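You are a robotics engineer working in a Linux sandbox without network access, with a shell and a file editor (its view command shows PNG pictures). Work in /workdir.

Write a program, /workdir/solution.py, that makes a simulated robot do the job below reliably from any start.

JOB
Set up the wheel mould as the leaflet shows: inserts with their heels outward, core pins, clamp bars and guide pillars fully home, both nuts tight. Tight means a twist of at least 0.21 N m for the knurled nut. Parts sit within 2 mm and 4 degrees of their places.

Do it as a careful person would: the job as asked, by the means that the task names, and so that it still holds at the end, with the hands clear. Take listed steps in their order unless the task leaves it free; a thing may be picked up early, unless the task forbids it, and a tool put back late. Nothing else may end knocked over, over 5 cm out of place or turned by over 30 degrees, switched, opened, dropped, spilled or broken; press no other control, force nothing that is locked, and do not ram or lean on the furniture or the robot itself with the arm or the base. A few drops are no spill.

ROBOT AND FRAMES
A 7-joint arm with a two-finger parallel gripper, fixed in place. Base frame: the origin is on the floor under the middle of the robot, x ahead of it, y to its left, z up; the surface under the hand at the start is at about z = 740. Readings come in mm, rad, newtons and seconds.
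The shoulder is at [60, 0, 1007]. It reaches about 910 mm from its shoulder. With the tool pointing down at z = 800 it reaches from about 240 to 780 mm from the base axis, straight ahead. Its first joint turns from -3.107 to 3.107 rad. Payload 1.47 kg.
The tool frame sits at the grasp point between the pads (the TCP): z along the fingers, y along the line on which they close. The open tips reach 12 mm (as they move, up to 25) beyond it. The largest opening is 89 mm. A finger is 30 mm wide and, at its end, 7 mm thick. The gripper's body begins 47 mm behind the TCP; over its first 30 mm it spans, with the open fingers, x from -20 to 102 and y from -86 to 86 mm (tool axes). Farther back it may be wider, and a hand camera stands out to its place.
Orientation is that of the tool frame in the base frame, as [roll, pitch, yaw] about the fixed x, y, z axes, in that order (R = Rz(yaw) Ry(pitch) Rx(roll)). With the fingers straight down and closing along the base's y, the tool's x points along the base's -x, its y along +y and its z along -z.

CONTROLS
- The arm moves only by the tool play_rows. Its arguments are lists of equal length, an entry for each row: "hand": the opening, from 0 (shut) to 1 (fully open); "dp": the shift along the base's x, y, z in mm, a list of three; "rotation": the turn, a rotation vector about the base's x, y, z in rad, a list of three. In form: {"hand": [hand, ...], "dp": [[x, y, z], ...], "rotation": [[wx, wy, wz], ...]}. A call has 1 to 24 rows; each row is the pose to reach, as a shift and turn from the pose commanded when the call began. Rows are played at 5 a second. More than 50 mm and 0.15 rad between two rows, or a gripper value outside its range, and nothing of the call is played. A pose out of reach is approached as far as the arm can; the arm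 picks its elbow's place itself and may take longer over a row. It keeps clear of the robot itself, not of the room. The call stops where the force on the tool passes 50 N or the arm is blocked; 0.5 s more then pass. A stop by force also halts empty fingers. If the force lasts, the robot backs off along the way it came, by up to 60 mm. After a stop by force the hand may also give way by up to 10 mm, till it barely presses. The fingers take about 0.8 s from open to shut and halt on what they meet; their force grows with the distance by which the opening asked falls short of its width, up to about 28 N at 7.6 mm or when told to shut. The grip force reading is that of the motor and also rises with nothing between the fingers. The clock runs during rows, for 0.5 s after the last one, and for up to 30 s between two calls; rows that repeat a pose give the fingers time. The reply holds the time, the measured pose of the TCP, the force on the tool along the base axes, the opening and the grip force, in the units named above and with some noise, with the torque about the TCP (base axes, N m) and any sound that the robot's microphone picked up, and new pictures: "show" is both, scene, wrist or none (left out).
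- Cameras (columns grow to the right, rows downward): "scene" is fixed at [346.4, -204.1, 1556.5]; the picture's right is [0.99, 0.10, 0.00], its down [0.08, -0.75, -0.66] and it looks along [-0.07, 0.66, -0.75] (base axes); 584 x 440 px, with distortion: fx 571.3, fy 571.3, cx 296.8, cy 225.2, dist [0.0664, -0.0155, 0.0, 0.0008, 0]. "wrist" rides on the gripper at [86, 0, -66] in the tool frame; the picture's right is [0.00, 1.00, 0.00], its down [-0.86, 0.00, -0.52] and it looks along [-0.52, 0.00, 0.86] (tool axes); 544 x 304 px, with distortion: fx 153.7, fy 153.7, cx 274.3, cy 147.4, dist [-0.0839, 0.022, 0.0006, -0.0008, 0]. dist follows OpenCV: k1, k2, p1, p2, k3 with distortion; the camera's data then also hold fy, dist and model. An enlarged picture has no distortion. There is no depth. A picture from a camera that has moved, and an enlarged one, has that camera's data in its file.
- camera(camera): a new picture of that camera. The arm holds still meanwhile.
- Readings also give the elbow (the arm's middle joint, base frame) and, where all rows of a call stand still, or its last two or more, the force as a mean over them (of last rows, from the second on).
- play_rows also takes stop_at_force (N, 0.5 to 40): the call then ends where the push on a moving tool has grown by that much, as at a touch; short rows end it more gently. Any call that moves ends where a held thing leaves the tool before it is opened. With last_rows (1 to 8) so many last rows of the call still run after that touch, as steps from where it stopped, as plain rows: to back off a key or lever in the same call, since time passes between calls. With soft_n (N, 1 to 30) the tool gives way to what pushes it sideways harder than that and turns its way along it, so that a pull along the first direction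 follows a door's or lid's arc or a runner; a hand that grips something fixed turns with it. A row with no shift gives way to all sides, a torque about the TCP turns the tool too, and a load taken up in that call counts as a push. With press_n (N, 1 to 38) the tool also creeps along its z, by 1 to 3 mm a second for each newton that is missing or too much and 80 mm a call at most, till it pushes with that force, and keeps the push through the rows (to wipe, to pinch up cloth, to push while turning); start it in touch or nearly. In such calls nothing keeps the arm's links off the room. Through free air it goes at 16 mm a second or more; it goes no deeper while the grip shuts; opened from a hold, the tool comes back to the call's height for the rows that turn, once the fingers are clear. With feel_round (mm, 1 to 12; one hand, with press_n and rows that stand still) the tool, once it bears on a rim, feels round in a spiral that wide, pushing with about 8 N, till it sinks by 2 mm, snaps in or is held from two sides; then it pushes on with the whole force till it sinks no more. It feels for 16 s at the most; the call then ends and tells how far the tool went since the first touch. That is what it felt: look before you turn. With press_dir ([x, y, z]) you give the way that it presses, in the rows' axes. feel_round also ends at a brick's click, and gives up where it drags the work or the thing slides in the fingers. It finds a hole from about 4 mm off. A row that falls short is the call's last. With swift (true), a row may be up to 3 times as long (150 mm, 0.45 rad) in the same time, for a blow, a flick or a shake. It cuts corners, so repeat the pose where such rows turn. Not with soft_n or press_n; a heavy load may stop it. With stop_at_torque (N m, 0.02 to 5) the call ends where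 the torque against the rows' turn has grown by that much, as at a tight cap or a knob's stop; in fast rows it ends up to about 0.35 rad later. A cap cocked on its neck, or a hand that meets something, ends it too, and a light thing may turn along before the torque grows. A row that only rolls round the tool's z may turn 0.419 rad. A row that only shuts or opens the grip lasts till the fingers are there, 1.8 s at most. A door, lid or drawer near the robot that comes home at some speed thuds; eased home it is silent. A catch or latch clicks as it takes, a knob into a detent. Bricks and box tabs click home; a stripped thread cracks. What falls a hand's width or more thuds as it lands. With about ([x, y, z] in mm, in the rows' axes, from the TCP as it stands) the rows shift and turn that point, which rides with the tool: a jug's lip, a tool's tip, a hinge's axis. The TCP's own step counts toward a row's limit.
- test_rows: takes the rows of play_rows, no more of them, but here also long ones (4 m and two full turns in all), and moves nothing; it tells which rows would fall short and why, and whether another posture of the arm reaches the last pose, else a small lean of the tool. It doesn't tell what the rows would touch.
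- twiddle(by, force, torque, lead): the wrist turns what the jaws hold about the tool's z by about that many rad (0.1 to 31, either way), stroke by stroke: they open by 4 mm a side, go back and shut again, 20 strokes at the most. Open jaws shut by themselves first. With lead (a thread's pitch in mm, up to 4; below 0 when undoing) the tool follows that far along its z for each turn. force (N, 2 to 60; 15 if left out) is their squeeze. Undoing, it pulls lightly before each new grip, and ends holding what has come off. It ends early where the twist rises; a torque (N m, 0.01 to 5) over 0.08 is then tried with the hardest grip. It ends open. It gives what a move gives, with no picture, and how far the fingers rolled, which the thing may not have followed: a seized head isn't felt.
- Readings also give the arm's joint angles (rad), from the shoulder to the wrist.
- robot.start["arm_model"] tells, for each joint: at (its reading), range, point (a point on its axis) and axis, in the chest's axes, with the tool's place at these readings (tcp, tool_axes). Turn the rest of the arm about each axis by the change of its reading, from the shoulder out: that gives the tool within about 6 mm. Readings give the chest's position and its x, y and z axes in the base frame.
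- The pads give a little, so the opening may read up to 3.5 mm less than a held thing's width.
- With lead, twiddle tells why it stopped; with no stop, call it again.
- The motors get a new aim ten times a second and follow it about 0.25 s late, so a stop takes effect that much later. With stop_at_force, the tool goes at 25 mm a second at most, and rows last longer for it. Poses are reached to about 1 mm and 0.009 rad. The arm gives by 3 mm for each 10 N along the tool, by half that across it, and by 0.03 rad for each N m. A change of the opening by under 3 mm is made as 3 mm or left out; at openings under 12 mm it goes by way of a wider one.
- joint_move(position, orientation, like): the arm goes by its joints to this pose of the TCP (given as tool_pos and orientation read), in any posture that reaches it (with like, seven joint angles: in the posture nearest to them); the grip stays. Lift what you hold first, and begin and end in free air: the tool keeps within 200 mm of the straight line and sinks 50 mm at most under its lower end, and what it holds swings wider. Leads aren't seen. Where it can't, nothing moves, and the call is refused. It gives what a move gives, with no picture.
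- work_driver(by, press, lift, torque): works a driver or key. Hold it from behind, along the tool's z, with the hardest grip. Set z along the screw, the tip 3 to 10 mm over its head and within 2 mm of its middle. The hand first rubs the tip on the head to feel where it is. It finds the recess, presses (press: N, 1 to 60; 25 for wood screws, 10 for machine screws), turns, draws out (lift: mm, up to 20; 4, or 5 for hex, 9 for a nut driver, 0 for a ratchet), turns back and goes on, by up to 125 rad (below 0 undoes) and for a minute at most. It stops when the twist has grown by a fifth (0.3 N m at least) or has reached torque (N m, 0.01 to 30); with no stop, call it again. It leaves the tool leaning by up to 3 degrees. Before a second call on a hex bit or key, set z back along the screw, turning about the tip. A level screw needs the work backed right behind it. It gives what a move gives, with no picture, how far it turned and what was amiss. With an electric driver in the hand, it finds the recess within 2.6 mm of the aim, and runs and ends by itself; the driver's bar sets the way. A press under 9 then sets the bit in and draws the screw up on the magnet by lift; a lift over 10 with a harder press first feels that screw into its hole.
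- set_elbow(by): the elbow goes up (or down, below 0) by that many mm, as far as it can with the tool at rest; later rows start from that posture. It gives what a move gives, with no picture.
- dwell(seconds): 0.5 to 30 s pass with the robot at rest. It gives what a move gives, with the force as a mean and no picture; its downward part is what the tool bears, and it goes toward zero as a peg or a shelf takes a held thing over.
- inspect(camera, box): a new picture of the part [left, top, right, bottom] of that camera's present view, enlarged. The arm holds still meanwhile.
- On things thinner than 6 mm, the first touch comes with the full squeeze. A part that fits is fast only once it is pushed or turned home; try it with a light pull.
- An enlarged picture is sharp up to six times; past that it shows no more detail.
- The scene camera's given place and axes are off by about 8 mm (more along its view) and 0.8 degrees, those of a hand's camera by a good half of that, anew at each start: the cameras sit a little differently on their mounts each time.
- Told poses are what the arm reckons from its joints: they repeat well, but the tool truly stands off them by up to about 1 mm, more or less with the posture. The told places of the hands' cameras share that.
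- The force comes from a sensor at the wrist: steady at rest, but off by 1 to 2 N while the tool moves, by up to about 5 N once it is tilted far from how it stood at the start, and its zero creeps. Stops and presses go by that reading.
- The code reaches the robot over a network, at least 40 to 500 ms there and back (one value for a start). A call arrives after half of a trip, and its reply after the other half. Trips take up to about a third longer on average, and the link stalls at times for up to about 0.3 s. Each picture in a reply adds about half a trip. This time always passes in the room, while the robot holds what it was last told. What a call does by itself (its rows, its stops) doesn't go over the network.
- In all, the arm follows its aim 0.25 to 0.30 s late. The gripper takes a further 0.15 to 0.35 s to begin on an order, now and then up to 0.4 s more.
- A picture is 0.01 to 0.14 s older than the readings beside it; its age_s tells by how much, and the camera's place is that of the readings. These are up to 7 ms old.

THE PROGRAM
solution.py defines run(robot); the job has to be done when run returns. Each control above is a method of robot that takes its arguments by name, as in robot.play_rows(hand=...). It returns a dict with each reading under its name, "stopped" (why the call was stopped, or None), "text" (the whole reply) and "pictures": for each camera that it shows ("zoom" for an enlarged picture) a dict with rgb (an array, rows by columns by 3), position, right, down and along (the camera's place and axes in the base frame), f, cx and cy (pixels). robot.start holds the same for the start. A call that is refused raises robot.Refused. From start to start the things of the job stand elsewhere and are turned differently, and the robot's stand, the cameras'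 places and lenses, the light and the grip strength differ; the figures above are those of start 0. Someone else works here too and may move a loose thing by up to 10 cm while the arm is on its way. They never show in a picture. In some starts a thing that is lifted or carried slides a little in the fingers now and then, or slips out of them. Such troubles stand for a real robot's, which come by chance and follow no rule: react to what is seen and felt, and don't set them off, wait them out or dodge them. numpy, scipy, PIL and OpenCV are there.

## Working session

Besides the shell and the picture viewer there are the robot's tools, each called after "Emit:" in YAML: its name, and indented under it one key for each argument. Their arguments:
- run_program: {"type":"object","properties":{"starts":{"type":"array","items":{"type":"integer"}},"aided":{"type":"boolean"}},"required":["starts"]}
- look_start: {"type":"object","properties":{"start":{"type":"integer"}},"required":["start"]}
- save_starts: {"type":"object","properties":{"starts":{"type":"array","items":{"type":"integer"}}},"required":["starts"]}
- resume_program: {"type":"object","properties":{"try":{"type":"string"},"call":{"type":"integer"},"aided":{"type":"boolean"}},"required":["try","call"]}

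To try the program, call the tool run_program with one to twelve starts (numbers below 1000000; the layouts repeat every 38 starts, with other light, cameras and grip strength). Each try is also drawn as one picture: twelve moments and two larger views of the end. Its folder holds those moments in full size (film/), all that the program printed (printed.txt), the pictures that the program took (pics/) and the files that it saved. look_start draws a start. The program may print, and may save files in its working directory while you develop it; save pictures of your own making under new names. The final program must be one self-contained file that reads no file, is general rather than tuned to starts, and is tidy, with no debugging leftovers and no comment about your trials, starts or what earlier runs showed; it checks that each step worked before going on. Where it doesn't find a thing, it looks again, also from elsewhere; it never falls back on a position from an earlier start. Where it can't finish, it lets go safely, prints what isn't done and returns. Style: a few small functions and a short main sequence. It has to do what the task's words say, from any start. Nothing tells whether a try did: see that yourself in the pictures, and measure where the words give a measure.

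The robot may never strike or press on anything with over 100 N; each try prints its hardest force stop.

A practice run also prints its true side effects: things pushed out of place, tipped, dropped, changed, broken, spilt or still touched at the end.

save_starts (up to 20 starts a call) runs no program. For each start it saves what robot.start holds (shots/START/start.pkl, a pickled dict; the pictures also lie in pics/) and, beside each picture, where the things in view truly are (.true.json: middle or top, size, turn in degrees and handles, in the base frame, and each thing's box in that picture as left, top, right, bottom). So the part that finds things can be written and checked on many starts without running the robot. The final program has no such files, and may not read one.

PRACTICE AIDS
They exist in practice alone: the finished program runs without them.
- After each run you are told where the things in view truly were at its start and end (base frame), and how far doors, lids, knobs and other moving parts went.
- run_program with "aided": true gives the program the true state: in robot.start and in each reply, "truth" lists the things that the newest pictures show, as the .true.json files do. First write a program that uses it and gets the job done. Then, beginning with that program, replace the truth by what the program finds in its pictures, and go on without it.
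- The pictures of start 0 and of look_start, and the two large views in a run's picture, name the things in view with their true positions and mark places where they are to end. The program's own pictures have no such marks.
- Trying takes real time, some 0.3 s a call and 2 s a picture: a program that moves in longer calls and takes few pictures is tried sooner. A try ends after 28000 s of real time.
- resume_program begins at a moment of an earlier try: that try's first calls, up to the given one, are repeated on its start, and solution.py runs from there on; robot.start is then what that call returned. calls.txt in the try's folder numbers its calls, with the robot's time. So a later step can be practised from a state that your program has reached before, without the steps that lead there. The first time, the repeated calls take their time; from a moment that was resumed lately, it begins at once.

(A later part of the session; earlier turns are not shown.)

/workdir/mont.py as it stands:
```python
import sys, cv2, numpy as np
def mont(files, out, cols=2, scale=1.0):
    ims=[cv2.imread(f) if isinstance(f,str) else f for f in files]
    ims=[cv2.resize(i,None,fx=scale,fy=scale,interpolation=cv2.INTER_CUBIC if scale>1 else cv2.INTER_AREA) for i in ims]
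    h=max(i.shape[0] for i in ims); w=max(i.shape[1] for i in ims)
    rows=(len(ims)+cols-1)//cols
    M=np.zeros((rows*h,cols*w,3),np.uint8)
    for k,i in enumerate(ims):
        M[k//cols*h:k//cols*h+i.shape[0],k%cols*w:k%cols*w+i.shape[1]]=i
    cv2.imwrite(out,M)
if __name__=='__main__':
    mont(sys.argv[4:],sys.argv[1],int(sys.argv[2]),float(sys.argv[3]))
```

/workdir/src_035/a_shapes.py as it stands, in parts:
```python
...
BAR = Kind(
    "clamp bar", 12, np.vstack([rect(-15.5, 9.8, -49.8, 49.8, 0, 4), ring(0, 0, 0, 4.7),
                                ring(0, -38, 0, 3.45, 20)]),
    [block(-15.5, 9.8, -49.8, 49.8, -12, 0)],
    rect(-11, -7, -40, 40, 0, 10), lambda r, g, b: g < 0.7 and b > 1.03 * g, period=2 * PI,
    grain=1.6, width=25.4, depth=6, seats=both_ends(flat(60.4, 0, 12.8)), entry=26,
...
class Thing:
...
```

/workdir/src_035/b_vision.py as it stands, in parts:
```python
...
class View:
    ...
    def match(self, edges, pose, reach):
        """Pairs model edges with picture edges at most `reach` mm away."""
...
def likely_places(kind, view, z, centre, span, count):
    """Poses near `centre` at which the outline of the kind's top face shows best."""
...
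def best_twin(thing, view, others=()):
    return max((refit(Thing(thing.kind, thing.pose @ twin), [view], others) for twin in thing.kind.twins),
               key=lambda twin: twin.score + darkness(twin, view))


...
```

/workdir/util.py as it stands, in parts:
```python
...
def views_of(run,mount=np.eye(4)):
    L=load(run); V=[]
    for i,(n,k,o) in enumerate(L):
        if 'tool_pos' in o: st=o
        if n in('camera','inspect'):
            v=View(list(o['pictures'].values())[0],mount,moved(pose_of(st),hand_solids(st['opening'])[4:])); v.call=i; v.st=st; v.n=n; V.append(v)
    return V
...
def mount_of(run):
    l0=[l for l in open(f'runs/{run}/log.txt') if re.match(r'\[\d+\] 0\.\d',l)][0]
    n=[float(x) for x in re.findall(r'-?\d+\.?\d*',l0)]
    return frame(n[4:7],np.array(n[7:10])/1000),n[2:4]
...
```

Emit:
run_program:
  starts: [212,214,219,191]

```text
start 212: the program ran to its end; ended at 2511 s after 1095 calls; force stops 0; side effects: none; picture: runs/036_start212/film.png
truly, at the start (base frame, mm): cavity insert middle [299.0, 667.0, 753.0], turned 134.0 degrees; core pin middle [166.0, 433.0, 755.0], turned -43.0 degrees; cavity insert middle [111.0, 703.0, 753.0], turned -108.0 degrees; core pin middle [496.0, 380.0, 755.0], turned 98.0 degrees; cavity insert middle [128.0, 783.0, 753.0], turned -114.0 degrees; core pin middle [536.0, 556.0, 755.0], turned -123.0 degrees; cavity insert middle [2.0, 555.0, 753.0], turned 128.0 degrees; core pin middle [133.0, 505.0, 755.0], turned -3.0 degrees; clamp bar middle [79.0, 490.0, 746.0], turned 51.0 degrees; guide pillar middle [146.0, 638.0, 775.0], turned -16.0 degrees; clamp bar middle [406.0, 522.0, 746.0], turned 142.0 degrees; guide pillar middle [111.0, 618.0, 775.0],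 turned -9.0 degrees; knurled nut middle [525.0, 426.0, 747.0], turned 117.0 degrees; knurled nut middle [239.0, 365.0, 747.0], turned 165.0 degrees; mould bolster middle [253.0, 564.0, 767.0], turned -45.0 degrees; core pin holder middle [421.0, 442.0, 750.0], turned -45.0 degrees
truly, at the end (base frame, mm): cavity insert middle [300.0, 669.0, 753.0], turned 136.0 degrees; core pin middle [166.0, 433.0, 755.0], turned -43.0 degrees; cavity insert middle [111.0, 703.0, 753.0], turned -108.0 degrees; core pin middle [496.0, 380.0, 755.0], turned 98.0 degrees; cavity insert middle [128.0, 783.0, 753.0], turned -114.0 degrees; cavity insert middle [2.0, 555.0, 753.0], turned 128.0 degrees; core pin middle [133.0, 505.0, 755.0], turned -3.0 degrees; clamp bar middle [325.0, 413.0, 753.0], turned 7.0 degrees; guide pillar middle [146.0, 638.0, 775.0], turned -16.0 degrees; clamp bar middle [318.0, 625.0, 753.0], turned -115.0 degrees; guide pillar middle [111.0, 618.0, 775.0], turned -9.0 degrees; knurled nut middle [525.0, 426.0, 747.0], turned 117.0 degrees; knurled nut middle [239.0, 365.0, 747.0], turned 165.0 degrees; mould bolster middle [253.0, 564.0, 767.0], turned -45.0 degrees; red tape gun middle [-196.0, 843.0, 769.0], turned -25.0 degrees; shipping label middle [-57.0, 940.0, 815.0], turned -45.0 degrees
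Stopped, as no clamp bar is to be seen. Not fitted: 4 x insert, 4 x core pin, 2 x clamp bar, 2 x knurled nut, 2 x guide pillar
real 3408 calls 1096

start 214: the program ran to its end; ended at 2281 s after 970 calls; force stops 0; side effects: none; picture: runs/036_start214/film.png
truly, at the start (base frame, mm): cavity insert middle [80.0, 540.0, 753.0], turned 180.0 degrees; core pin middle [474.0, 513.0, 755.0], turned 151.0 degrees; cavity insert middle [273.0, 700.0, 753.0], turned 72.0 degrees; core pin middle [319.0, 309.0, 755.0], turned 104.0 degrees; cavity insert middle [212.0, 553.0, 753.0], turned -129.0 degrees; core pin middle [476.0, 239.0, 755.0], turned 120.0 degrees; cavity insert middle [138.0, 420.0, 753.0], turned -125.0 degrees; core pin middle [554.0, 407.0, 755.0], turned 29.0 degrees; clamp bar middle [341.0, 199.0, 746.0], turned 56.0 degrees; guide pillar middle [264.0, 522.0, 775.0], turned -59.0 degrees; clamp bar middle [237.0, 363.0, 746.0], turned -26.0 degrees; guide pillar middle [166.0, 526.0, 775.0], turned -27.0 degrees; knurled nut middle [607.0, 373.0, 747.0], turned 34.0 degrees; knurled nut middle [532.0, 169.0, 747.0], turned -161.0 degrees; mould bolster middle [394.0, 423.0, 767.0], turned -45.0 degrees; red tape gun middle [-54.0, 702.0, 769.0], turned -25.0 degrees
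truly, at the end (base frame, mm): cavity insert middle [80.0, 540.0, 753.0], turned 180.0 degrees; core pin middle [513.0, 546.0, 747.0], turned 122.0 degrees; cavity insert middle [273.0, 700.0, 753.0], turned 72.0 degrees; core pin middle [319.0, 309.0, 755.0], turned 104.0 degrees; cavity insert middle [212.0, 553.0, 753.0], turned -129.0 degrees; core pin middle [476.0, 239.0, 755.0], turned 120.0 degrees; cavity insert middle [138.0, 420.0, 753.0], turned -125.0 degrees; core pin middle [554.0, 407.0, 755.0], turned 29.0 degrees; clamp bar middle [429.0, 375.0, 779.0], turned -47.0 degrees; guide pillar middle [264.0, 522.0, 775.0], turned -59.0 degrees; clamp bar middle [236.0, 359.0, 746.0], turned -30.0 degrees; guide pillar middle [166.0, 526.0, 775.0], turned -27.0 degrees; knurled nut middle [607.0, 373.0, 747.0], turned 34.0 degrees; knurled nut middle [532.0, 169.0, 747.0], turned -161.0 degrees; mould bolster middle [394.0, 421.0, 767.0], turned -45.0 degrees; core pin holder middle [562.0, 301.0, 750.0], turned -45.0 degrees
Stopped, as the clamp bar does not go in. Not fitted: 4 x insert, 4 x core pin, 2 x clamp bar, 2 x knurled nut, 2 x guide pillar
real 3268 calls 971

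start 219: the program ran to its end; ended at 2659 s after 1011 calls; force stops 0; side effects: none; picture: runs/036_start219/film.png
truly, at the start (base frame, mm): cavity insert middle [309.0, 368.0, 753.0], turned -37.0 degrees; core pin middle [595.0, -42.0, 755.0], turned 165.0 degrees; cavity insert middle [596.0, 285.0, 753.0], turned 42.0 degrees; core pin middle [275.0, -11.0, 755.0], turned -140.0 degrees; cavity insert middle [589.0, 186.0, 753.0], turned 7.0 degrees; core pin middle [359.0, -25.0, 755.0], turned -148.0 degrees; cavity insert middle [303.0, 298.0, 753.0], turned 96.0 degrees; core pin middle [612.0, 102.0, 755.0], turned 70.0 degrees; clamp bar middle [310.0, 119.0, 746.0], turned -103.0 degrees; guide pillar middle [379.0, 222.0, 775.0], turned -82.0 degrees; clamp bar middle [338.0, -175.0, 746.0], turned -51.0 degrees; guide pillar middle [439.0, 245.0, 775.0], turned -109.0 degrees; knurled nut middle [586.0, 15.0, 747.0], turned -144.0 degrees; knurled nut middle [555.0, -228.0, 747.0], turned -127.0 degrees; mould bolster middle [478.0, 70.0, 767.0], turned -90.0 degrees; mould leaflet middle [751.0, 115.0, 873.0], turned -95.0 degrees
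truly, at the end (base frame, mm): cavity insert middle [309.0, 368.0, 753.0], turned -37.0 degrees; core pin middle [595.0, -42.0, 755.0], turned 165.0 degrees; cavity insert middle [596.0, 285.0, 753.0], turned 42.0 degrees; core pin middle [275.0, -11.0, 755.0], turned -140.0 degrees; cavity insert middle [589.0, 186.0, 753.0], turned 7.0 degrees; core pin middle [359.0, -25.0, 755.0], turned -148.0 degrees; cavity insert middle [303.0, 298.0, 753.0], turned 96.0 degrees; core pin middle [612.0, 102.0, 755.0], turned 70.0 degrees; clamp bar middle [470.0, 13.0, 774.0], turned -89.0 degrees; guide pillar middle [379.0, 222.0, 775.0], turned -82.0 degrees; clamp bar middle [349.0, -150.0, 753.0], turned -27.0 degrees; guide pillar middle [439.0, 245.0, 775.0], turned -109.0 degrees; knurled nut middle [610.0, 9.0, 747.0], turned -120.0 degrees; knurled nut middle [555.0, -228.0, 747.0], turned -127.0 degrees; shipping label middle [525.0, 555.0, 815.0], turned -90.0 degrees; mould bolster middle [478.0, 70.0, 767.0], turned -90.0 degrees
Stopped, as no clamp bar is to be seen. Not fitted: 4 x insert, 4 x core pin, 1 x clamp bar, 2 x knurled nut, 2 x guide pillar
real 3627 calls 1012

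start 191: the program ran to its end; ended at 2447 s after 909 calls; force stops 0; side effects: none; picture: runs/036_start191/film.png
truly, at the start (base frame, mm): cavity insert middle [414.0, 243.0, 753.0], turned -178.0 degrees; core pin middle [585.0, 231.0, 755.0], turned -1.0 degrees; cavity insert middle [83.0, 534.0, 753.0], turned 118.0 degrees; core pin middle [563.0, 432.0, 755.0], turned 19.0 degrees; cavity insert middle [231.0, 648.0, 753.0], turned 157.0 degrees; core pin middle [515.0, 481.0, 755.0], turned -138.0 degrees; cavity insert middle [299.0, 532.0, 753.0], turned 58.0 degrees; core pin middle [546.0, 383.0, 755.0], turned 18.0 degrees; clamp bar middle [308.0, 285.0, 746.0], turned 7.0 degrees; guide pillar middle [191.0, 426.0, 775.0], turned -13.0 degrees; clamp bar middle [464.0, 150.0, 746.0], turned -3.0 degrees; guide pillar middle [122.0, 486.0, 775.0], turned -40.0 degrees; knurled nut middle [494.0, 254.0, 747.0], turned -109.0 degrees; knurled nut middle [715.0, 347.0, 747.0], turned -62.0 degrees; mould bolster middle [394.0, 423.0, 767.0], turned -45.0 degrees; core pin holder middle [562.0, 301.0, 750.0], turned -45.0 degrees
truly, at the end (base frame, mm): cavity insert middle [414.0, 243.0, 753.0], turned -178.0 degrees; cavity insert middle [83.0, 534.0, 753.0], turned 118.0 degrees; core pin middle [563.0, 432.0, 755.0], turned 19.0 degrees; cavity insert middle [231.0, 648.0, 753.0], turned 157.0 degrees; core pin middle [515.0, 481.0, 755.0], turned -138.0 degrees; cavity insert middle [299.0, 532.0, 753.0], turned 58.0 degrees; core pin middle [546.0, 383.0, 755.0], turned 18.0 degrees; clamp bar middle [476.0, 463.0, 753.0], turned -167.0 degrees; guide pillar middle [191.0, 426.0, 775.0], turned -13.0 degrees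; clamp bar middle [429.0, 377.0, 774.0], turned -45.0 degrees; guide pillar middle [122.0, 486.0, 775.0], turned -40.0 degrees; knurled nut middle [494.0, 254.0, 747.0], turned -109.0 degrees; knurled nut middle [715.0, 347.0, 747.0], turned -62.0 degrees; shipping label middle [85.0, 799.0, 815.0], turned -45.0 degrees; red tape gun middle [-54.0, 702.0, 769.0], turned -25.0 degrees; label feeder middle [103.0, 817.0, 777.0], turned -45.0 degrees
Stopped, as no clamp bar is to be seen. Not fitted: 4 x insert, 4 x core pin, 1 x clamp bar, 2 x knurled nut, 2 x guide pillar
real 3190 calls 910
```

```bash
cd /workdir; for d in runs/036_start*; do echo == $d; grep -E "GRASP|drag|TROUBLE|STOP|SEATED|Error" $d/log.txt | cut -c1-150; done
```

```text
== runs/036_start191
[61] GRASP clamp bar 17.58 True [309.56 284.52] 0.84 0.0 43.99 0.0
[68] TROUBLE DROP 12.95 [24.74 90.2 ] [468.82 463.17]
[73] TROUBLE deliberate drop 32.0
[106] GRASP clamp bar 17.41 True [466.08 149.26] 1.17 0.0 52.81 0.0
[115] TROUBLE DROP 2.52 [-10.63 -74.07] [327.76 371.88]
[121] TROUBLE deliberate drop 32.0
[152] GRASP clamp bar -3.05 True [472.55 466.19] 1.34 0.0 -0.38 0.0
[156] drag from [468.  468.5 775.6] [-5.    8.66  0.  ] [-0.4, 0.0, 0.6]
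[157] drag to [457.1 494.2 775.5] [1.5, -3.1, 10.3] None
[184] GRASP clamp bar 17.09 True [461.65 491.38] 1.3 0.0 9.74 0.0
[191] TROUBLE DROP 13.04 [30.02 84.59] [468.59 455.48]
[198] TROUBLE deliberate drop 32.0
[230] SEATED clamp bar 0 0.25 [-0.33 -0.01 -0.62] 1.0
[230] SEATED clamp bar 0 0.14 [-0.5   0.32  6.8 ] 1.0
[230] SEATED clamp bar 0 0.19 [-0.66  0.35 14.16] 1.0
[230] SEATED clamp bar 0 0.21 [-0.53  1.05 14.99] 1.0
[235] SEATED clamp bar 1 0.19 [-0.64  0.05 -0.36] 1.0
[235] SEATED clamp bar 1 0.21 [-1.08  0.55  8.36] 1.0
[235] SEATED clamp bar 1 0.14 [-0.56 -0.08 11.46] 1.0
[235] SEATED clamp bar 1 0.16 [-1.18 -0.39 17.41] 1.0
[297] GRASP clamp bar -15.54 True [327.49 371.57] 1.4 0.0 -12.84 0.0
[301] drag from [323.  365.4 775.8] [-5.   -8.66  0.  ] [-0.6, 0.6, 0.4]
[302] drag to [311.1 344.6 775.8] [1.1, 4.0, 9.4] None
[327] GRASP clamp bar 17.3 True [311.76 345.24] 1.39 0.0 16.33 0.0
[350] SEATED clamp bar 0 0.84 [ 0.36 -0.08  0.19] 1.0
[350] TROUBLE no clamp bar is to be seen 32.0
[375] SEATED clamp bar 1 0.22 [-0.26  0.42 -0.96] 1.0
[375] SEATED clamp bar 1 0.14 [-0.43 -0.23  4.07] 1.0
[375] SEATED clamp bar 1 0.16 [-0.4   0.06 11.39] 1.0
[375] SEATED clamp bar 1 0.09 [-1.49 -0.42 17.29] 1.0
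[430] TROUBLE no clamp bar is to be seen 88.4
[453] TROUBLE the clamp bar is not where it was 32.8
[485] SEATED clamp bar 1 0.23 [-0.78  0.43 -0.87] 1.0
[485] SEATED clamp bar 1 0.16 [-0.78 -0.77  4.27] 1.0
[485] SEATED clamp bar 1 0.17 [-0.89 -0.07 10.39] 1.0
[485] SEATED clamp bar 1 0.15 [-1.39 -0.55 16.98] 1.0
[504] TROUBLE no clamp bar is to be seen 88.9
[528] SEATED clamp bar 1 0.21 [-0.4   0.06 -0.46] 1.0
[528] SEATED clamp bar 1 0.19 [-0.6  -0.22  3.67] 1.0
[528] SEATED clamp bar 1 0.17 [-0.32 -0.37 11.82] 1.0
[528] SEATED clamp bar 1 0.12 [-1.19 -0.31 16.81] 1.0
[580] TROUBLE the clamp bar is not where it was 32.8
[613] SEATED clamp bar 1 0.22 [-1.    0.91 -0.84] 1.0
[613] SEATED clamp bar 1 0.17 [-0.42 -0.51  5.03] 1.0
[613] SEATED clamp bar 1 0.15 [-0.73  0.23 11.04] 1.0
[613] SEATED clamp bar 1 0.16 [-1.54 -0.32 16.99] 1.0
[640] TROUBLE no clamp bar is to be seen 88.4
[670] SEATED clamp bar 1 0.25 [-0.9   0.27 -0.75] 1.0
[670] SEATED clamp bar 1 0.18 [-0.68 -0.37  4.8 ] 1.0
[670] SEATED clamp bar 1 0.12 [-0.46 -0.03 11.3 ] 1.0
[670] SEATED clamp bar 1 0.15 [-1.48 -0.7  17.15] 1.0
[719] TROUBLE no clamp bar is to be seen 88.9
[751] SEATED clamp bar 1 0.25 [-0.75  0.74 -0.97] 1.0
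[751] SEATED clamp bar 1 0.19 [-0.9  -0.47  3.98] 1.0
[751] SEATED clamp bar 1 0.19 [-0.06 -0.18 12.42] 1.0
[751] SEATED clamp bar 1 0.13 [-1.37 -0.18 16.74] 1.0
[778] TROUBLE no clamp bar is to be seen 88.9
[804] SEATED clamp bar 1 0.22 [-0.97  0.81 -1.22] 1.0
[804] SEATED clamp bar 1 0.12 [-0.97 -0.42  4.75] 1.0
[804] SEATED clamp bar 1 0.15 [-0.95 -0.43 11.32] 1.0
[804] SEATED clamp bar 1 0.12 [-1.11 -0.82 17.52] 1.0
[854] TROUBLE the clamp bar is not where it was 32.5
[887] SEATED clamp bar 1 0.19 [-0.61  0.39 -0.82] 1.0
[887] SEATED clamp bar 1 0.18 [-1.39 -0.01  5.71] 1.0
[887] SEATED clamp bar 1 0.14 [-0.76  0.   10.78] 1.0
[887] SEATED clamp bar 1 0.12 [-1.21 -0.44 17.  ] 1.0
[908] TROUBLE no clamp bar is to be seen 88.9
== runs/036_start212
[62] GRASP clamp bar 17.53 True [ 81.51 492.53] 0.93 0.0 16.39 0.0
[69] TROUBLE DROP 13.21 [ 54.3  -90.46] [221.8  456.84]
[76] TROUBLE deliberate drop 31.9
[107] GRASP clamp bar -0.86 True [403.38 524.39] -0.09 0.0 1.18 0.0
[114] TROUBLE DROP 2.32 [ 0.07 79.57] [303.77 615.37]
[119] TROUBLE deliberate drop 31.9
[146] SEATED clamp bar 0 0.33 [ 0.14 -0.88 -0.99] 1.0
[146] SEATED clamp bar 0 0.2 [1.58 0.49 5.27] 1.0
[146] SEATED clamp bar 0 0.24 [-0.37 -0.08 13.93] 1.0
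[146] SEATED clamp bar 0 0.29 [-0.6   0.41 14.76] 1.0
[151] SEATED clamp bar 1 0.26 [-1.63  0.97 -0.91] 1.0
[151] SEATED clamp bar 1 0.19 [-0.26 -0.84  6.73] 1.0
[151] SEATED clamp bar 1 0.2 [-0.66  0.24 11.69] 1.0
[151] SEATED clamp bar 1 0.11 [-0.35  0.05 16.86] 1.0
[212] GRASP clamp bar -4.96 True [221.   456.63] 1.15 0.0 -2.39 0.0
[216] drag from [218.7 459.3 776.8] [-10.   0.   0.] [0.1, -0.2, 0.2]
[217] drag to [191.6 461.6 776.6] [2.9, -0.1, 11.1] None
[246] GRASP clamp bar 14.9 True [196.73 459.78] 1.09 0.0 7.45 0.0
[253] TROUBLE DROP 1.49 [ 4.67 73.04] [302.41 607.5 ]
[258] TROUBLE deliberate drop 31.9
[289] SEATED clamp bar 0 0.27 [ 0.22 -0.15 -1.28] 1.0
[289] SEATED clamp bar 0 0.24 [1.63 0.46 6.26] 1.0
[289] SEATED clamp bar 0 0.27 [-0.2  -0.14 14.18] 1.0
[289] SEATED clamp bar 0 0.26 [-0.37  0.49 15.04] 1.0
[294] SEATED clamp bar 1 0.2 [-0.94  1.1  -1.06] 1.0
[294] SEATED clamp bar 1 0.23 [-0.53 -0.69  7.38] 1.0
[294] SEATED clamp bar 1 0.19 [-0.47  0.35 12.32] 1.0
[294] SEATED clamp bar 1 0.16 [-0.   -0.41 17.79] 1.0
[326] STOP play_rows stopped in row 2: the held thing left the tool; the commanded pose is now the measured one
[346] TROUBLE no clamp bar is to be seen 88.9
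[373] SEATED clamp bar 0 0.31 [ 0.02  0.29 -0.58] 1.0
[373] SEATED clamp bar 0 0.25 [1.07 0.44 7.34] 1.0
[373] SEATED clamp bar 0 0.26 [-0.31 -0.95 13.13] 1.0
[373] SEATED clamp bar 0 0.24 [-0.78  0.43 15.15] 1.0
[378] SEATED clamp bar 1 0.24 [-1.49  0.79 -0.66] 1.0
[378] SEATED clamp bar 1 0.22 [-0.5  -0.45  5.87] 1.0
[378] SEATED clamp bar 1 0.26 [-0.37  0.54 12.14] 1.0
[378] SEATED clamp bar 1 0.14 [-0.83 -0.16 16.72] 1.0
[403] TROUBLE no clamp bar is to be seen 88.9
[429] SEATED clamp bar 0 0.28 [ 0.04  0.17 -0.28] 1.0
[429] SEATED clamp bar 0 0.25 [ 0.93 -0.49  8.21] 1.0
[429] SEATED clamp bar 0 0.32 [-0.2  -1.01 13.25] 1.0
[429] SEATED clamp bar 0 0.31 [-0.36 -0.58 13.84] 1.0
[434] SEATED clamp bar 1 0.11 [-0.64  0.03 -0.24] 1.0
[434] SEATED clamp bar 1 0.19 [-0.17 -0.62  5.09] 1.0
[434] SEATED clamp bar 1 0.17 [-0.36 -0.61 12.7 ] 1.0
[434] SEATED clamp bar 1 0.18 [-0.38 -0.15 17.4 ] 1.0
[486] TROUBLE no clamp bar is to be seen 88.9
[511] STOP play_rows stopped in row 4: the arm was blocked (arm near the robot's body); the commanded pose is now the measured one
[522] SEATED clamp bar 0 0.32 [-0.05  0.1  -0.32] 1.0
[522] SEATED clamp bar 0 0.24 [1.76 0.2  4.32] 1.0
[522] SEATED clamp bar 0 0.3 [-0.39 -0.43 13.94] 1.0
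[522] SEATED clamp bar 0 0.31 [-0.55  0.06 14.59] 1.0
[527] SEATED clamp bar 1 0.17 [ 0.55 -0.14  0.08] 1.0
[527] SEATED clamp bar 1 0.23 [-0.41 -0.74  6.57] 1.0
[527] SEATED clamp bar 1 0.22 [-0.26 -0.03 12.71] 1.0
[527] SEATED clamp bar 1 0.16 [-0.82 -0.71 16.25] 1.0
[552] TROUBLE no clamp bar is to be seen 88.9
[581] SEATED clamp bar 0 0.33 [ 0.11  0.04 -0.43] 1.0
[581] SEATED clamp bar 0 0.19 [ 0.37 -0.    8.02] 1.0
[581] SEATED clamp bar 0 0.32 [-0.41  0.15 14.61] 1.0
[581] SEATED clamp bar 0 0.3 [-0.57  0.77 15.28] 1.0
[586] SEATED clamp bar 1 0.23 [-1.34  0.63 -0.51] 1.0
[586] SEATED clamp bar 1 0.2 [-0.41 -0.52  5.7 ] 1.0
[586] SEATED clamp bar 1 0.2 [-0.32 -0.16 12.5 ] 1.0
[586] SEATED clamp bar 1 0.18 [-0.32 -0.07 17.57] 1.0
[639] TROUBLE no clamp bar is to be seen 88.5
[670] SEATED clamp bar 0 0.29 [ 0.04 -0.83 -1.48] 1.0
[670] SEATED clamp bar 0 0.26 [1.3  0.45 5.78] 1.0
[670] SEATED clamp bar 0 0.31 [-0.56 -0.04 14.23] 1.0
[670] SEATED clamp bar 0 0.28 [-0.74  0.22 14.54] 1.0
[675] SEATED clamp bar 1 0.18 [-1.07  0.26 -0.06] 1.0
[675] SEATED clamp bar 1 0.2 [-0.75 -0.68  6.85] 1.0
[675] SEATED clamp bar 1 0.18 [-0.53 -0.32 12.78] 1.0
[675] SEATED clamp bar 1 0.22 [-0.87 -0.27 16.75] 1.0
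[700] TROUBLE no clamp bar is to be seen 88.9
[727] SEATED clamp bar 0 0.26 [ 0.25  0.37 -0.9 ] 1.0
[727] SEATED clamp bar 0 0.27 [1.08 0.37 8.34] 1.0
[727] SEATED clamp bar 0 0.29 [-0.3   0.04 14.19] 1.0
[727] SEATED clamp bar 0 0.26 [-0.27  0.7  14.85] 1.0
[732] SEATED clamp bar 1 0.14 [-0.16  0.65 -0.56] 1.0
[732] SEATED clamp bar 1 0.19 [-0.71 -0.45  5.87] 1.0
[732] SEATED clamp bar 1 0.21 [-0.38  1.29 11.67] 1.0
[732] SEATED clamp bar 1 0.2 [-0.32 -0.9  18.44] 1.0
[762] STOP play_rows stopped in row 1: the held thing left the tool; the commanded pose is now the measured one
[789] TROUBLE no clamp bar is to be seen 88.9
[815] SEATED clamp bar 0 0.28 [-0.   -0.04 -0.65] 1.0
[815] SEATED clamp bar 0 0.26 [0.86 0.43 8.23] 1.0
[815] SEATED clamp bar 0 0.29 [-0.2  -1.04 12.95] 1.0
[815] SEATED clamp bar 0 0.27 [-0.39 -0.69 13.47] 1.0
[820] SEATED clamp bar 1 0.18 [-0.58  0.14 -0.58] 1.0
[820] SEATED clamp bar 1 0.27 [-0.65  0.04  6.3 ] 1.0
[820] SEATED clamp bar 1 0.22 [-0.26  0.19 12.  ] 1.0
[820] SEATED clamp bar 1 0.16 [ 0.05 -0.54 16.27] 1.0
[845] TROUBLE no clamp bar is to be seen 88.9
[874] SEATED clamp bar 0 0.29 [ 0.57 -0.23 -2.71] 1.0
[874] SEATED clamp bar 0 0.16 [-0.01 -0.43  5.26] 1.0
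[874] SEATED clamp bar 0 0.34 [-0.32 -0.6  13.92] 1.0
[874] SEATED clamp bar 0 0.32 [-0.35 -0.52 14.04] 1.0
[879] SEATED clamp bar 1 0.16 [-0.41 -0.21 -0.01] 1.0
[879] SEATED clamp bar 1 0.18 [-0.15 -0.35  5.41] 1.0
[879] SEATED clamp bar 1 0.15 [-0.33 -0.82 12.78] 1.0
[879] SEATED clamp bar 1 0.14 [-0.41 -0.5  17.61] 1.0
[944] TROUBLE no clamp bar is to be seen 88.9
[948] STOP play_rows stopped in row 1: the arm was blocked (arm near the robot's body); the commanded pose is now the measured one
[974] SEATED clamp bar 0 0.35 [ 0.01  0.03 -0.66] 1.0
[974] SEATED clamp bar 0 0.26 [1.75 0.43 4.61] 1.0
[974] SEATED clamp bar 0 0.33 [-0.3  -0.74 13.09] 1.0
[974] SEATED clamp bar 0 0.31 [-0.48 -0.33 13.96] 1.0
[979] SEATED clamp bar 1 0.19 [ 0.21  0.82 -0.72] 1.0
[979] SEATED clamp bar 1 0.19 [ 0.29 -0.6   7.03] 1.0
[979] SEATED clamp bar 1 0.16 [ 0.05 -0.7  12.66] 1.0
[979] SEATED clamp bar 1 0.2 [-0.97 -0.6  16.84] 1.0
[1033] TROUBLE no clamp bar is to be seen 88.9
[1064] SEATED clamp bar 0 0.17 [ 0.13 -0.59 -0.78] 1.0
[1064] SEATED clamp bar 0 0.27 [ 2.16 -0.23  3.42] 1.0
[1064] SEATED clamp bar 0 0.3 [ 0.03 -0.73 13.15] 1.0
[1064] SEATED clamp bar 0 0.29 [-0.3  -0.08 14.37] 1.0
[1069] SEATED clamp bar 1 0.27 [-1.53  0.86 -0.42] 1.0
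[1069] SEATED clamp bar 1 0.16 [-0.66 -0.54  5.95] 1.0
[1069] SEATED clamp bar 1 0.15 [-0.32 -0.17 12.33] 1.0
[1069] SEATED clamp bar 1 0.16 [-0.35 -0.48 17.8 ] 1.0
[1094] TROUBLE no clamp bar is to be seen 88.9
== runs/036_start214
[72] GRASP clamp bar 18.0 True [239.88 361.07] 0.0 0.0 44.11 0.0
[79] TROUBLE DROP 13.01 [ 59.16 -90.26] [366.92 310.7 ]
[84] TROUBLE deliberate drop 32.0
[118] GRASP clamp bar 17.4 True [342.59 200.08] -1.2 0.0 56.36 0.0
[125] TROUBLE DROP 11.41 [-38.94  82.96] [419.82 502.62]
[131] TROUBLE deliberate drop 32.0
[157] GRASP clamp bar -2.11 True [424.4  507.15] 1.32 0.0 0.55 0.0
[163] TROUBLE the fingers met something beside the clamp bar 32.5
[187] GRASP clamp bar -3.01 True [424.41 507.28] 1.32 0.0 -0.36 0.0
[191] drag from [429.3 504.9 775.9] [ 5.   -8.66  0.  ] [-0.5, 0.2, 1.3]
[192] drag to [442.3 485.6 775.9] [-2.4, 4.4, 10.8] None
[221] GRASP clamp bar -3.01 True [435.28 495.04] 1.34 0.0 -0.34 0.0
[225] drag from [434.8 501.5 775.9] [-5.    8.66  0.  ] [0.4, 0.4, 1.2]
[226] drag to [421.3 527.6 775.9] [0.4, -2.4, 10.5] None
[254] GRASP clamp bar 11.06 True [430.95 509.35] 1.32 0.0 3.72 0.0
[260] TROUBLE the fingers met something beside the clamp bar 32.0
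[284] GRASP clamp bar -3.91 True [430.93 509.43] 1.32 0.0 -1.25 0.0
[288] drag from [430.7 515.3 775.9] [-5.    8.66  0.  ] [-0.2, -0.2, 1.0]
[289] drag to [418.2 542.  775.8] [0.9, -2.3, 9.9] None
[320] GRASP clamp bar 17.35 True [426.16 524.83] 1.3 0.0 14.33 0.0
[327] TROUBLE DROP 8.65 [-48.03  80.2 ] [411.43 507.08]
[328] STOP play_rows stopped in row 4: the held thing left the tool; the commanded pose is now the measured one
[328] TROUBLE the arm was stopped in row 4: the held thing left the tool 0.0
[357] TROUBLE the core pin is not where it was 32.5
[385] GRASP clamp bar 17.42 True [471.3  558.84] 1.17 0.0 12.35 0.0
[409] SEATED clamp bar 0 0.51 [0.13 1.72 5.45] 1.0
[409] SEATED clamp bar 0 0.45 [0.14 0.36 5.33] 1.0
[409] SEATED clamp bar 0 0.48 [ 0.01 -1.46  7.62] 1.0
[409] SEATED clamp bar 0 0.31 [-1.13  0.35 17.64] 1.0
[411] SEATED clamp bar 0 0.53 [0.03 1.62 5.23] 1.0
[411] SEATED clamp bar 0 0.44 [0.03 0.21 5.42] 1.0
[411] SEATED clamp bar 0 0.44 [-0.11 -1.57  7.69] 1.0
[411] SEATED clamp bar 0 0.3 [ 0.7  -0.15 17.37] 1.0
[411] TROUBLE the clamp bar is not home 32.0
[439] SEATED clamp bar 0 0.42 [-0.03  0.34  4.76] 1.0
[439] SEATED clamp bar 0 0.44 [-0.07  0.57  5.17] 1.0
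[439] SEATED clamp bar 0 0.43 [-0.28 -1.64  7.63] 1.0
[439] SEATED clamp bar 0 0.29 [ 0.02  0.28 16.67] 1.0
[444] SEATED clamp bar 1 0.17 [-0.28  0.35 -1.16] 1.0
[444] SEATED clamp bar 1 0.15 [-0.19 -0.43  4.83] 1.0
[444] SEATED clamp bar 1 0.17 [-1.47 -0.38 12.1 ] 1.0
[444] SEATED clamp bar 1 0.11 [-1.28 -0.13 16.99] 1.0
[502] GRASP clamp bar -6.01 True [367.39 309.42] 1.55 0.0 -3.24 0.0
[506] drag from [372.3 307.5 776. ] [ 5.   -8.66  0.  ] [-0.2, 0.4, 0.9]
[507] drag to [388.8 283.5 775.9] [0.1, 0.6, 10.1] None
[533] GRASP clamp bar 9.51 True [383.4  285.33] -1.54 0.0 2.28 0.0
[542] STOP play_rows stopped in row 9: the held thing left the tool; the commanded pose is now the measured one
[542] TROUBLE the arm was stopped in row 9: the held thing left the tool 0.0
[567] SEATED clamp bar 0 0.49 [-0.34  1.64  5.28] 1.0
[567] SEATED clamp bar 0 0.42 [-0.35  0.22  5.81] 1.0
[567] SEATED clamp bar 0 0.41 [-0.38 -0.83  8.63] 1.0
[567] SEATED clamp bar 0 0.39 [-0.36 -1.21  9.97] 1.0
[572] SEATED clamp bar 1 0.16 [-0.64  0.88 -1.41] 1.0
[572] SEATED clamp bar 1 0.16 [-0.38 -0.13  3.63] 1.0
[572] SEATED clamp bar 1 0.14 [-0.54 -0.05 10.94] 1.0
[572] SEATED clamp bar 1 0.11 [-1.04 -0.54 17.13] 1.0
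[630] GRASP clamp bar -11.1 True [397.61 295.04] -1.13 0.0 -8.54 0.0
[634] drag from [396.3 287.3 776.1] [ -0. -10.   0.] [0.2, 0.3, 1.3]
[635] drag to [398.6 262.2 776.1] [-0.1, 4.0, 9.6] None
[660] GRASP clamp bar 17.46 True [397.53 265.43] -1.08 0.0 14.77 0.0
[683] SEATED clamp bar 1 0.47 [ 0.68 -1.88  3.23] 1.0
[683] SEATED clamp bar 1 0.49 [ 0.45 -0.28  6.63] 1.0
[683] SEATED clamp bar 1 0.42 [0.21 0.88 9.36] 1.0
[683] SEATED clamp bar 1 0.47 [0.19 0.79 9.6 ] 1.0
[685] SEATED clamp bar 1 0.53 [ 0.46 -1.4   1.51] 1.0
[685] SEATED clamp bar 1 0.45 [0.18 0.06 6.43] 1.0
[685] SEATED clamp bar 1 0.43 [0.05 1.49 8.19] 1.0
[685] SEATED clamp bar 1 0.47 [-0.1   0.99  9.7 ] 1.0
[685] TROUBLE the clamp bar is not home 32.0
[710] SEATED clamp bar 0 0.41 [-0.69  0.74  5.68] 1.0
[710] SEATED clamp bar 0 0.43 [-0.67  0.05  5.89] 1.0
[710] SEATED clamp bar 0 0.48 [-0.9  -1.1   8.23] 1.0
[710] SEATED clamp bar 0 0.32 [-0.28 -0.23 16.87] 1.0
[715] SEATED clamp bar 1 0.38 [ 0.33 -1.31  4.41] 1.0
[715] SEATED clamp bar 1 0.46 [ 0.4  -0.36  7.04] 1.0
[715] SEATED clamp bar 1 0.39 [0.5  1.27 8.93] 1.0
[715] SEATED clamp bar 1 0.46 [ 0.52  0.71 10.92] 1.0
[773] TROUBLE no clamp bar is to be seen 88.5
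[797] SEATED clamp bar 0 0.43 [-0.7   1.52  5.58] 1.0
[797] SEATED clamp bar 0 0.4 [-0.75  0.29  5.42] 1.0
[797] SEATED clamp bar 0 0.39 [-0.85 -0.96  8.22] 1.0
[797] SEATED clamp bar 0 0.3 [-0.32 -0.04 16.8 ] 1.0
[802] SEATED clamp bar 1 0.45 [ 0.3  -1.84  3.62] 1.0
[802] SEATED clamp bar 1 0.48 [ 0.42 -0.55  7.46] 1.0
[802] SEATED clamp bar 1 0.39 [0.52 1.01 9.75] 1.0
[802] SEATED clamp bar 1 0.48 [ 0.54  0.62 11.1 ] 1.0
[825] TROUBLE no clamp bar is to be seen 88.8
[855] SEATED clamp bar 0 0.38 [-0.51  0.01  4.83] 1.0
[855] SEATED clamp bar 0 0.5 [-0.63  1.51  6.38] 1.0
[855] SEATED clamp bar 0 0.4 [-0.61 -0.65  8.61] 1.0
[855] SEATED clamp bar 0 0.28 [-0.23 -0.26 16.94] 1.0
[860] SEATED clamp bar 1 0.41 [ 0.11 -0.78  4.67] 1.0
[860] SEATED clamp bar 1 0.47 [ 0.19 -0.3   7.14] 1.0
[860] SEATED clamp bar 1 0.42 [0.26 1.48 8.23] 1.0
[860] SEATED clamp bar 1 0.42 [ 0.29  0.63 11.28] 1.0
[920] GRASP clamp bar 18.0 True [378.47 228.68] 0.0 0.0 42.59 0.0
[942] STOP play_rows stopped in row 4: it sank and bears again, or is held from two sides; the commanded pose is now the measured one
[946] STOP play_rows stopped in row 4: it sank and bears again, or is held from two sides; the commanded pose is now the measured one
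[958] STOP play_rows stopped in row 4: it sank and bears again, or is held from two sides; the commanded pose is now the measured one
[959] TROUBLE the clamp bar does not go in 25.5
== runs/036_start219
[64] GRASP clamp bar 17.67 True [309.07 115.67] -0.66 0.0 41.34 0.0
[71] TROUBLE DROP 5.63 [121.18 -19.09] [451.65 -50.8 ]
[76] TROUBLE deliberate drop 32.0
[104] GRASP clamp bar 17.37 True [ 339.72 -177.04] 1.25 0.0 71.82 0.0
[111] TROUBLE DROP 9.66 [ 13.66 -86.91] [383.13  56.28]
[116] TROUBLE deliberate drop 32.0
[147] GRASP clamp bar -12.83 True [386.41  56.89] 1.37 0.0 -10.15 0.0
[151] drag from [385.1  59.2 776.3] [-8.66  5.    0.  ] [0.4, -0.4, 1.3]
[152] drag to [363.1  74.1 776.3] [3.2, -2.3, 9.8] None
[184] GRASP clamp bar 17.33 True [363.91  70.35] 1.34 0.0 12.57 0.0
[191] TROUBLE DROP 9.59 [11.03 81.15] [551.16  60.01]
[196] TROUBLE deliberate drop 32.0
[223] SEATED clamp bar 0 0.18 [-0.39 -0.04 -0.37] 1.0
[223] SEATED clamp bar 0 0.15 [-0.02  0.36  6.37] 1.0
[223] SEATED clamp bar 0 0.15 [-0.17  0.1  12.87] 1.0
[223] SEATED clamp bar 0 0.19 [ 0.64  0.29 13.69] 1.0
[228] SEATED clamp bar 1 0.19 [-0.56  0.54 -1.69] 1.0
[228] SEATED clamp bar 1 0.19 [-0.15 -0.65  5.5 ] 1.0
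[228] SEATED clamp bar 1 0.17 [-0.92 -0.21 11.3 ] 1.0
[228] SEATED clamp bar 1 0.11 [-0.61 -0.08 16.89] 1.0
[278] GRASP clamp bar -12.82 True [451.88 -50.7 ] 0.15 0.0 -10.75 0.0
[282] drag from [449.2 -52.4 776.7] [-5.   -8.66  0.  ] [0.3, -0.9, 1.1]
[283] drag to [438.2 -77.  776.5] [0.7, 3.8, 12.4] None
[309] GRASP clamp bar 17.89 True [442.42 -72.75] 0.22 0.0 11.1 0.0
[332] SEATED clamp bar 0 0.88 [-0.83 -0.13 -0.61] 1.0
[335] TROUBLE the clamp bar is not where it was 32.0
[362] SEATED clamp bar 1 0.19 [-0.59 -0.18  0.53] 1.0
[362] SEATED clamp bar 1 0.12 [-0.89 -0.14  4.73] 1.0
[362] SEATED clamp bar 1 0.13 [-1.45 -0.86 11.46] 1.0
[362] SEATED clamp bar 1 0.13 [-0.89 -0.3  16.18] 1.0
[411] TROUBLE no clamp bar is to be seen 88.9
[438] SEATED clamp bar 1 0.23 [-1.25  0.76 -2.25] 1.0
[438] SEATED clamp bar 1 0.18 [-0.09 -0.62  5.11] 1.0
[438] SEATED clamp bar 1 0.17 [-1.37 -1.06 12.  ] 1.0
[438] SEATED clamp bar 1 0.12 [-0.99 -0.31 16.56] 1.0
[489] TROUBLE the clamp bar is not where it was 32.8
[513] SEATED clamp bar 1 0.24 [-1.17  0.9  -2.15] 1.0
[513] SEATED clamp bar 1 0.17 [-0.35 -0.79  4.09] 1.0
[513] SEATED clamp bar 1 0.21 [-1.26 -0.96 11.89] 1.0
[513] SEATED clamp bar 1 0.15 [-0.81 -0.06 16.09] 1.0
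[533] TROUBLE no clamp bar is to be seen 88.9
[558] SEATED clamp bar 1 0.21 [-0.73  0.6  -2.23] 1.0
[558] SEATED clamp bar 1 0.14 [-0.83 -0.56  4.56] 1.0
[558] SEATED clamp bar 1 0.17 [-1.04 -0.69 11.48] 1.0
[558] SEATED clamp bar 1 0.11 [-0.81 -0.27 16.23] 1.0
[614] TROUBLE no clamp bar is to be seen 88.9
[639] SEATED clamp bar 1 0.17 [-1.12  0.67 -1.72] 1.0
[639] SEATED clamp bar 1 0.22 [-0.49 -1.11  4.62] 1.0
[639] SEATED clamp bar 1 0.21 [-1.26 -0.94 11.74] 1.0
[639] SEATED clamp bar 1 0.15 [-0.81 -0.04 15.82] 1.0
[694] TROUBLE no clamp bar is to be seen 88.9
[719] SEATED clamp bar 1 0.18 [-0.78  0.48 -2.2 ] 1.0
[719] SEATED clamp bar 1 0.17 [-0.85  0.87  3.4 ] 1.0
[719] SEATED clamp bar 1 0.23 [-1.05 -0.95 11.16] 1.0
[719] SEATED clamp bar 1 0.13 [-1.1  -0.55 16.56] 1.0
[770] TROUBLE no clamp bar is to be seen 88.9
[795] SEATED clamp bar 1 0.22 [-0.58  0.47 -2.21] 1.0
[795] SEATED clamp bar 1 0.12 [-0.94  0.16  6.16] 1.0
[795] SEATED clamp bar 1 0.22 [-1.27 -0.79 11.56] 1.0
[795] SEATED clamp bar 1 0.14 [-0.91 -0.29 16.09] 1.0
[852] TROUBLE no clamp bar is to be seen 88.9
[876] SEATED clamp bar 1 0.25 [-0.7   0.62 -2.44] 1.0
[876] SEATED clamp bar 1 0.12 [-0.76  0.12  5.31] 1.0
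[876] SEATED clamp bar 1 0.17 [-1.3  -0.65 11.08] 1.0
[876] SEATED clamp bar 1 0.13 [-0.95 -0.35 16.36] 1.0
[931] TROUBLE no clamp bar is to be seen 88.9
[958] SEATED clamp bar 1 0.13 [-0.97  0.55 -2.04] 1.0
[958] SEATED clamp bar 1 0.14 [-1.36 -0.14  7.14] 1.0
[958] SEATED clamp bar 1 0.14 [-1.65 -0.6  11.02] 1.0
[958] SEATED clamp bar 1 0.11 [-0.9  -0.54 16.35] 1.0
[1010] TROUBLE no clamp bar is to be seen 88.9
```

```bash
cd /workdir && cat > t37.py <<'E'
from util import *
FD=replace(BAR,name='fd',edges=BAR.edges*(1,-1,1,1,-1,1))
out=[]; ims=[]
for run in sys.argv[1:]:
    Ls=open(f'runs/{run}/log.txt').read().splitlines()
    items=[]
    for i,l in enumerate(Ls):
        m=re.match(r'\[(\d+)\] GRASP clamp bar \S+ \w+ \[(.*?)\]',l)
        if m:
            c=[int(re.match(r'\[(\d+)',x).group(1)) for x in Ls[:i] if '] sight' in x][-1]
            items.append((c,[float(x) for x in m.group(2).split()]))
    if not items: continue
    V={v.call:v for v in views_of(run,mount_of(run)[0])}
    for c,xy in items:
        v=V[c]; g=likely_places(BAR,v,752,np.array(xy),70,1)
        if not g: print('none',run,c); continue
        a=best_twin(best_twin(g[0],v),v); b=best_twin(Thing(FD,a.pose),v)
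        out.append(a.score-b.score)
        if a.score-b.score<0.07: print(run,c,round(a.score,2),round(b.score,2)); ims.append(cv2.resize(v.rgb[...,::-1],(408,228)))
print(len(out),np.percentile(out,[0,5,10,50,100]))
if ims: cv2.imwrite('v/a.png',np.vstack([np.hstack((ims[i:i+3]+[0*ims[0]]*2)[:3]) for i in range(0,min(len(ims),6),3)]))
E
OMP_NUM_THREADS=1 python3 t37.py $(ls runs | grep -E "^03[12456]_")
```

```text
036_start214 384 0.71 0.87
036_start214 629 0.69 0.85
036_start214 659 0.78 0.97
036_start214 919 0.75 0.94
103 [-0.19  0.11  0.12  0.17  0.24]
```

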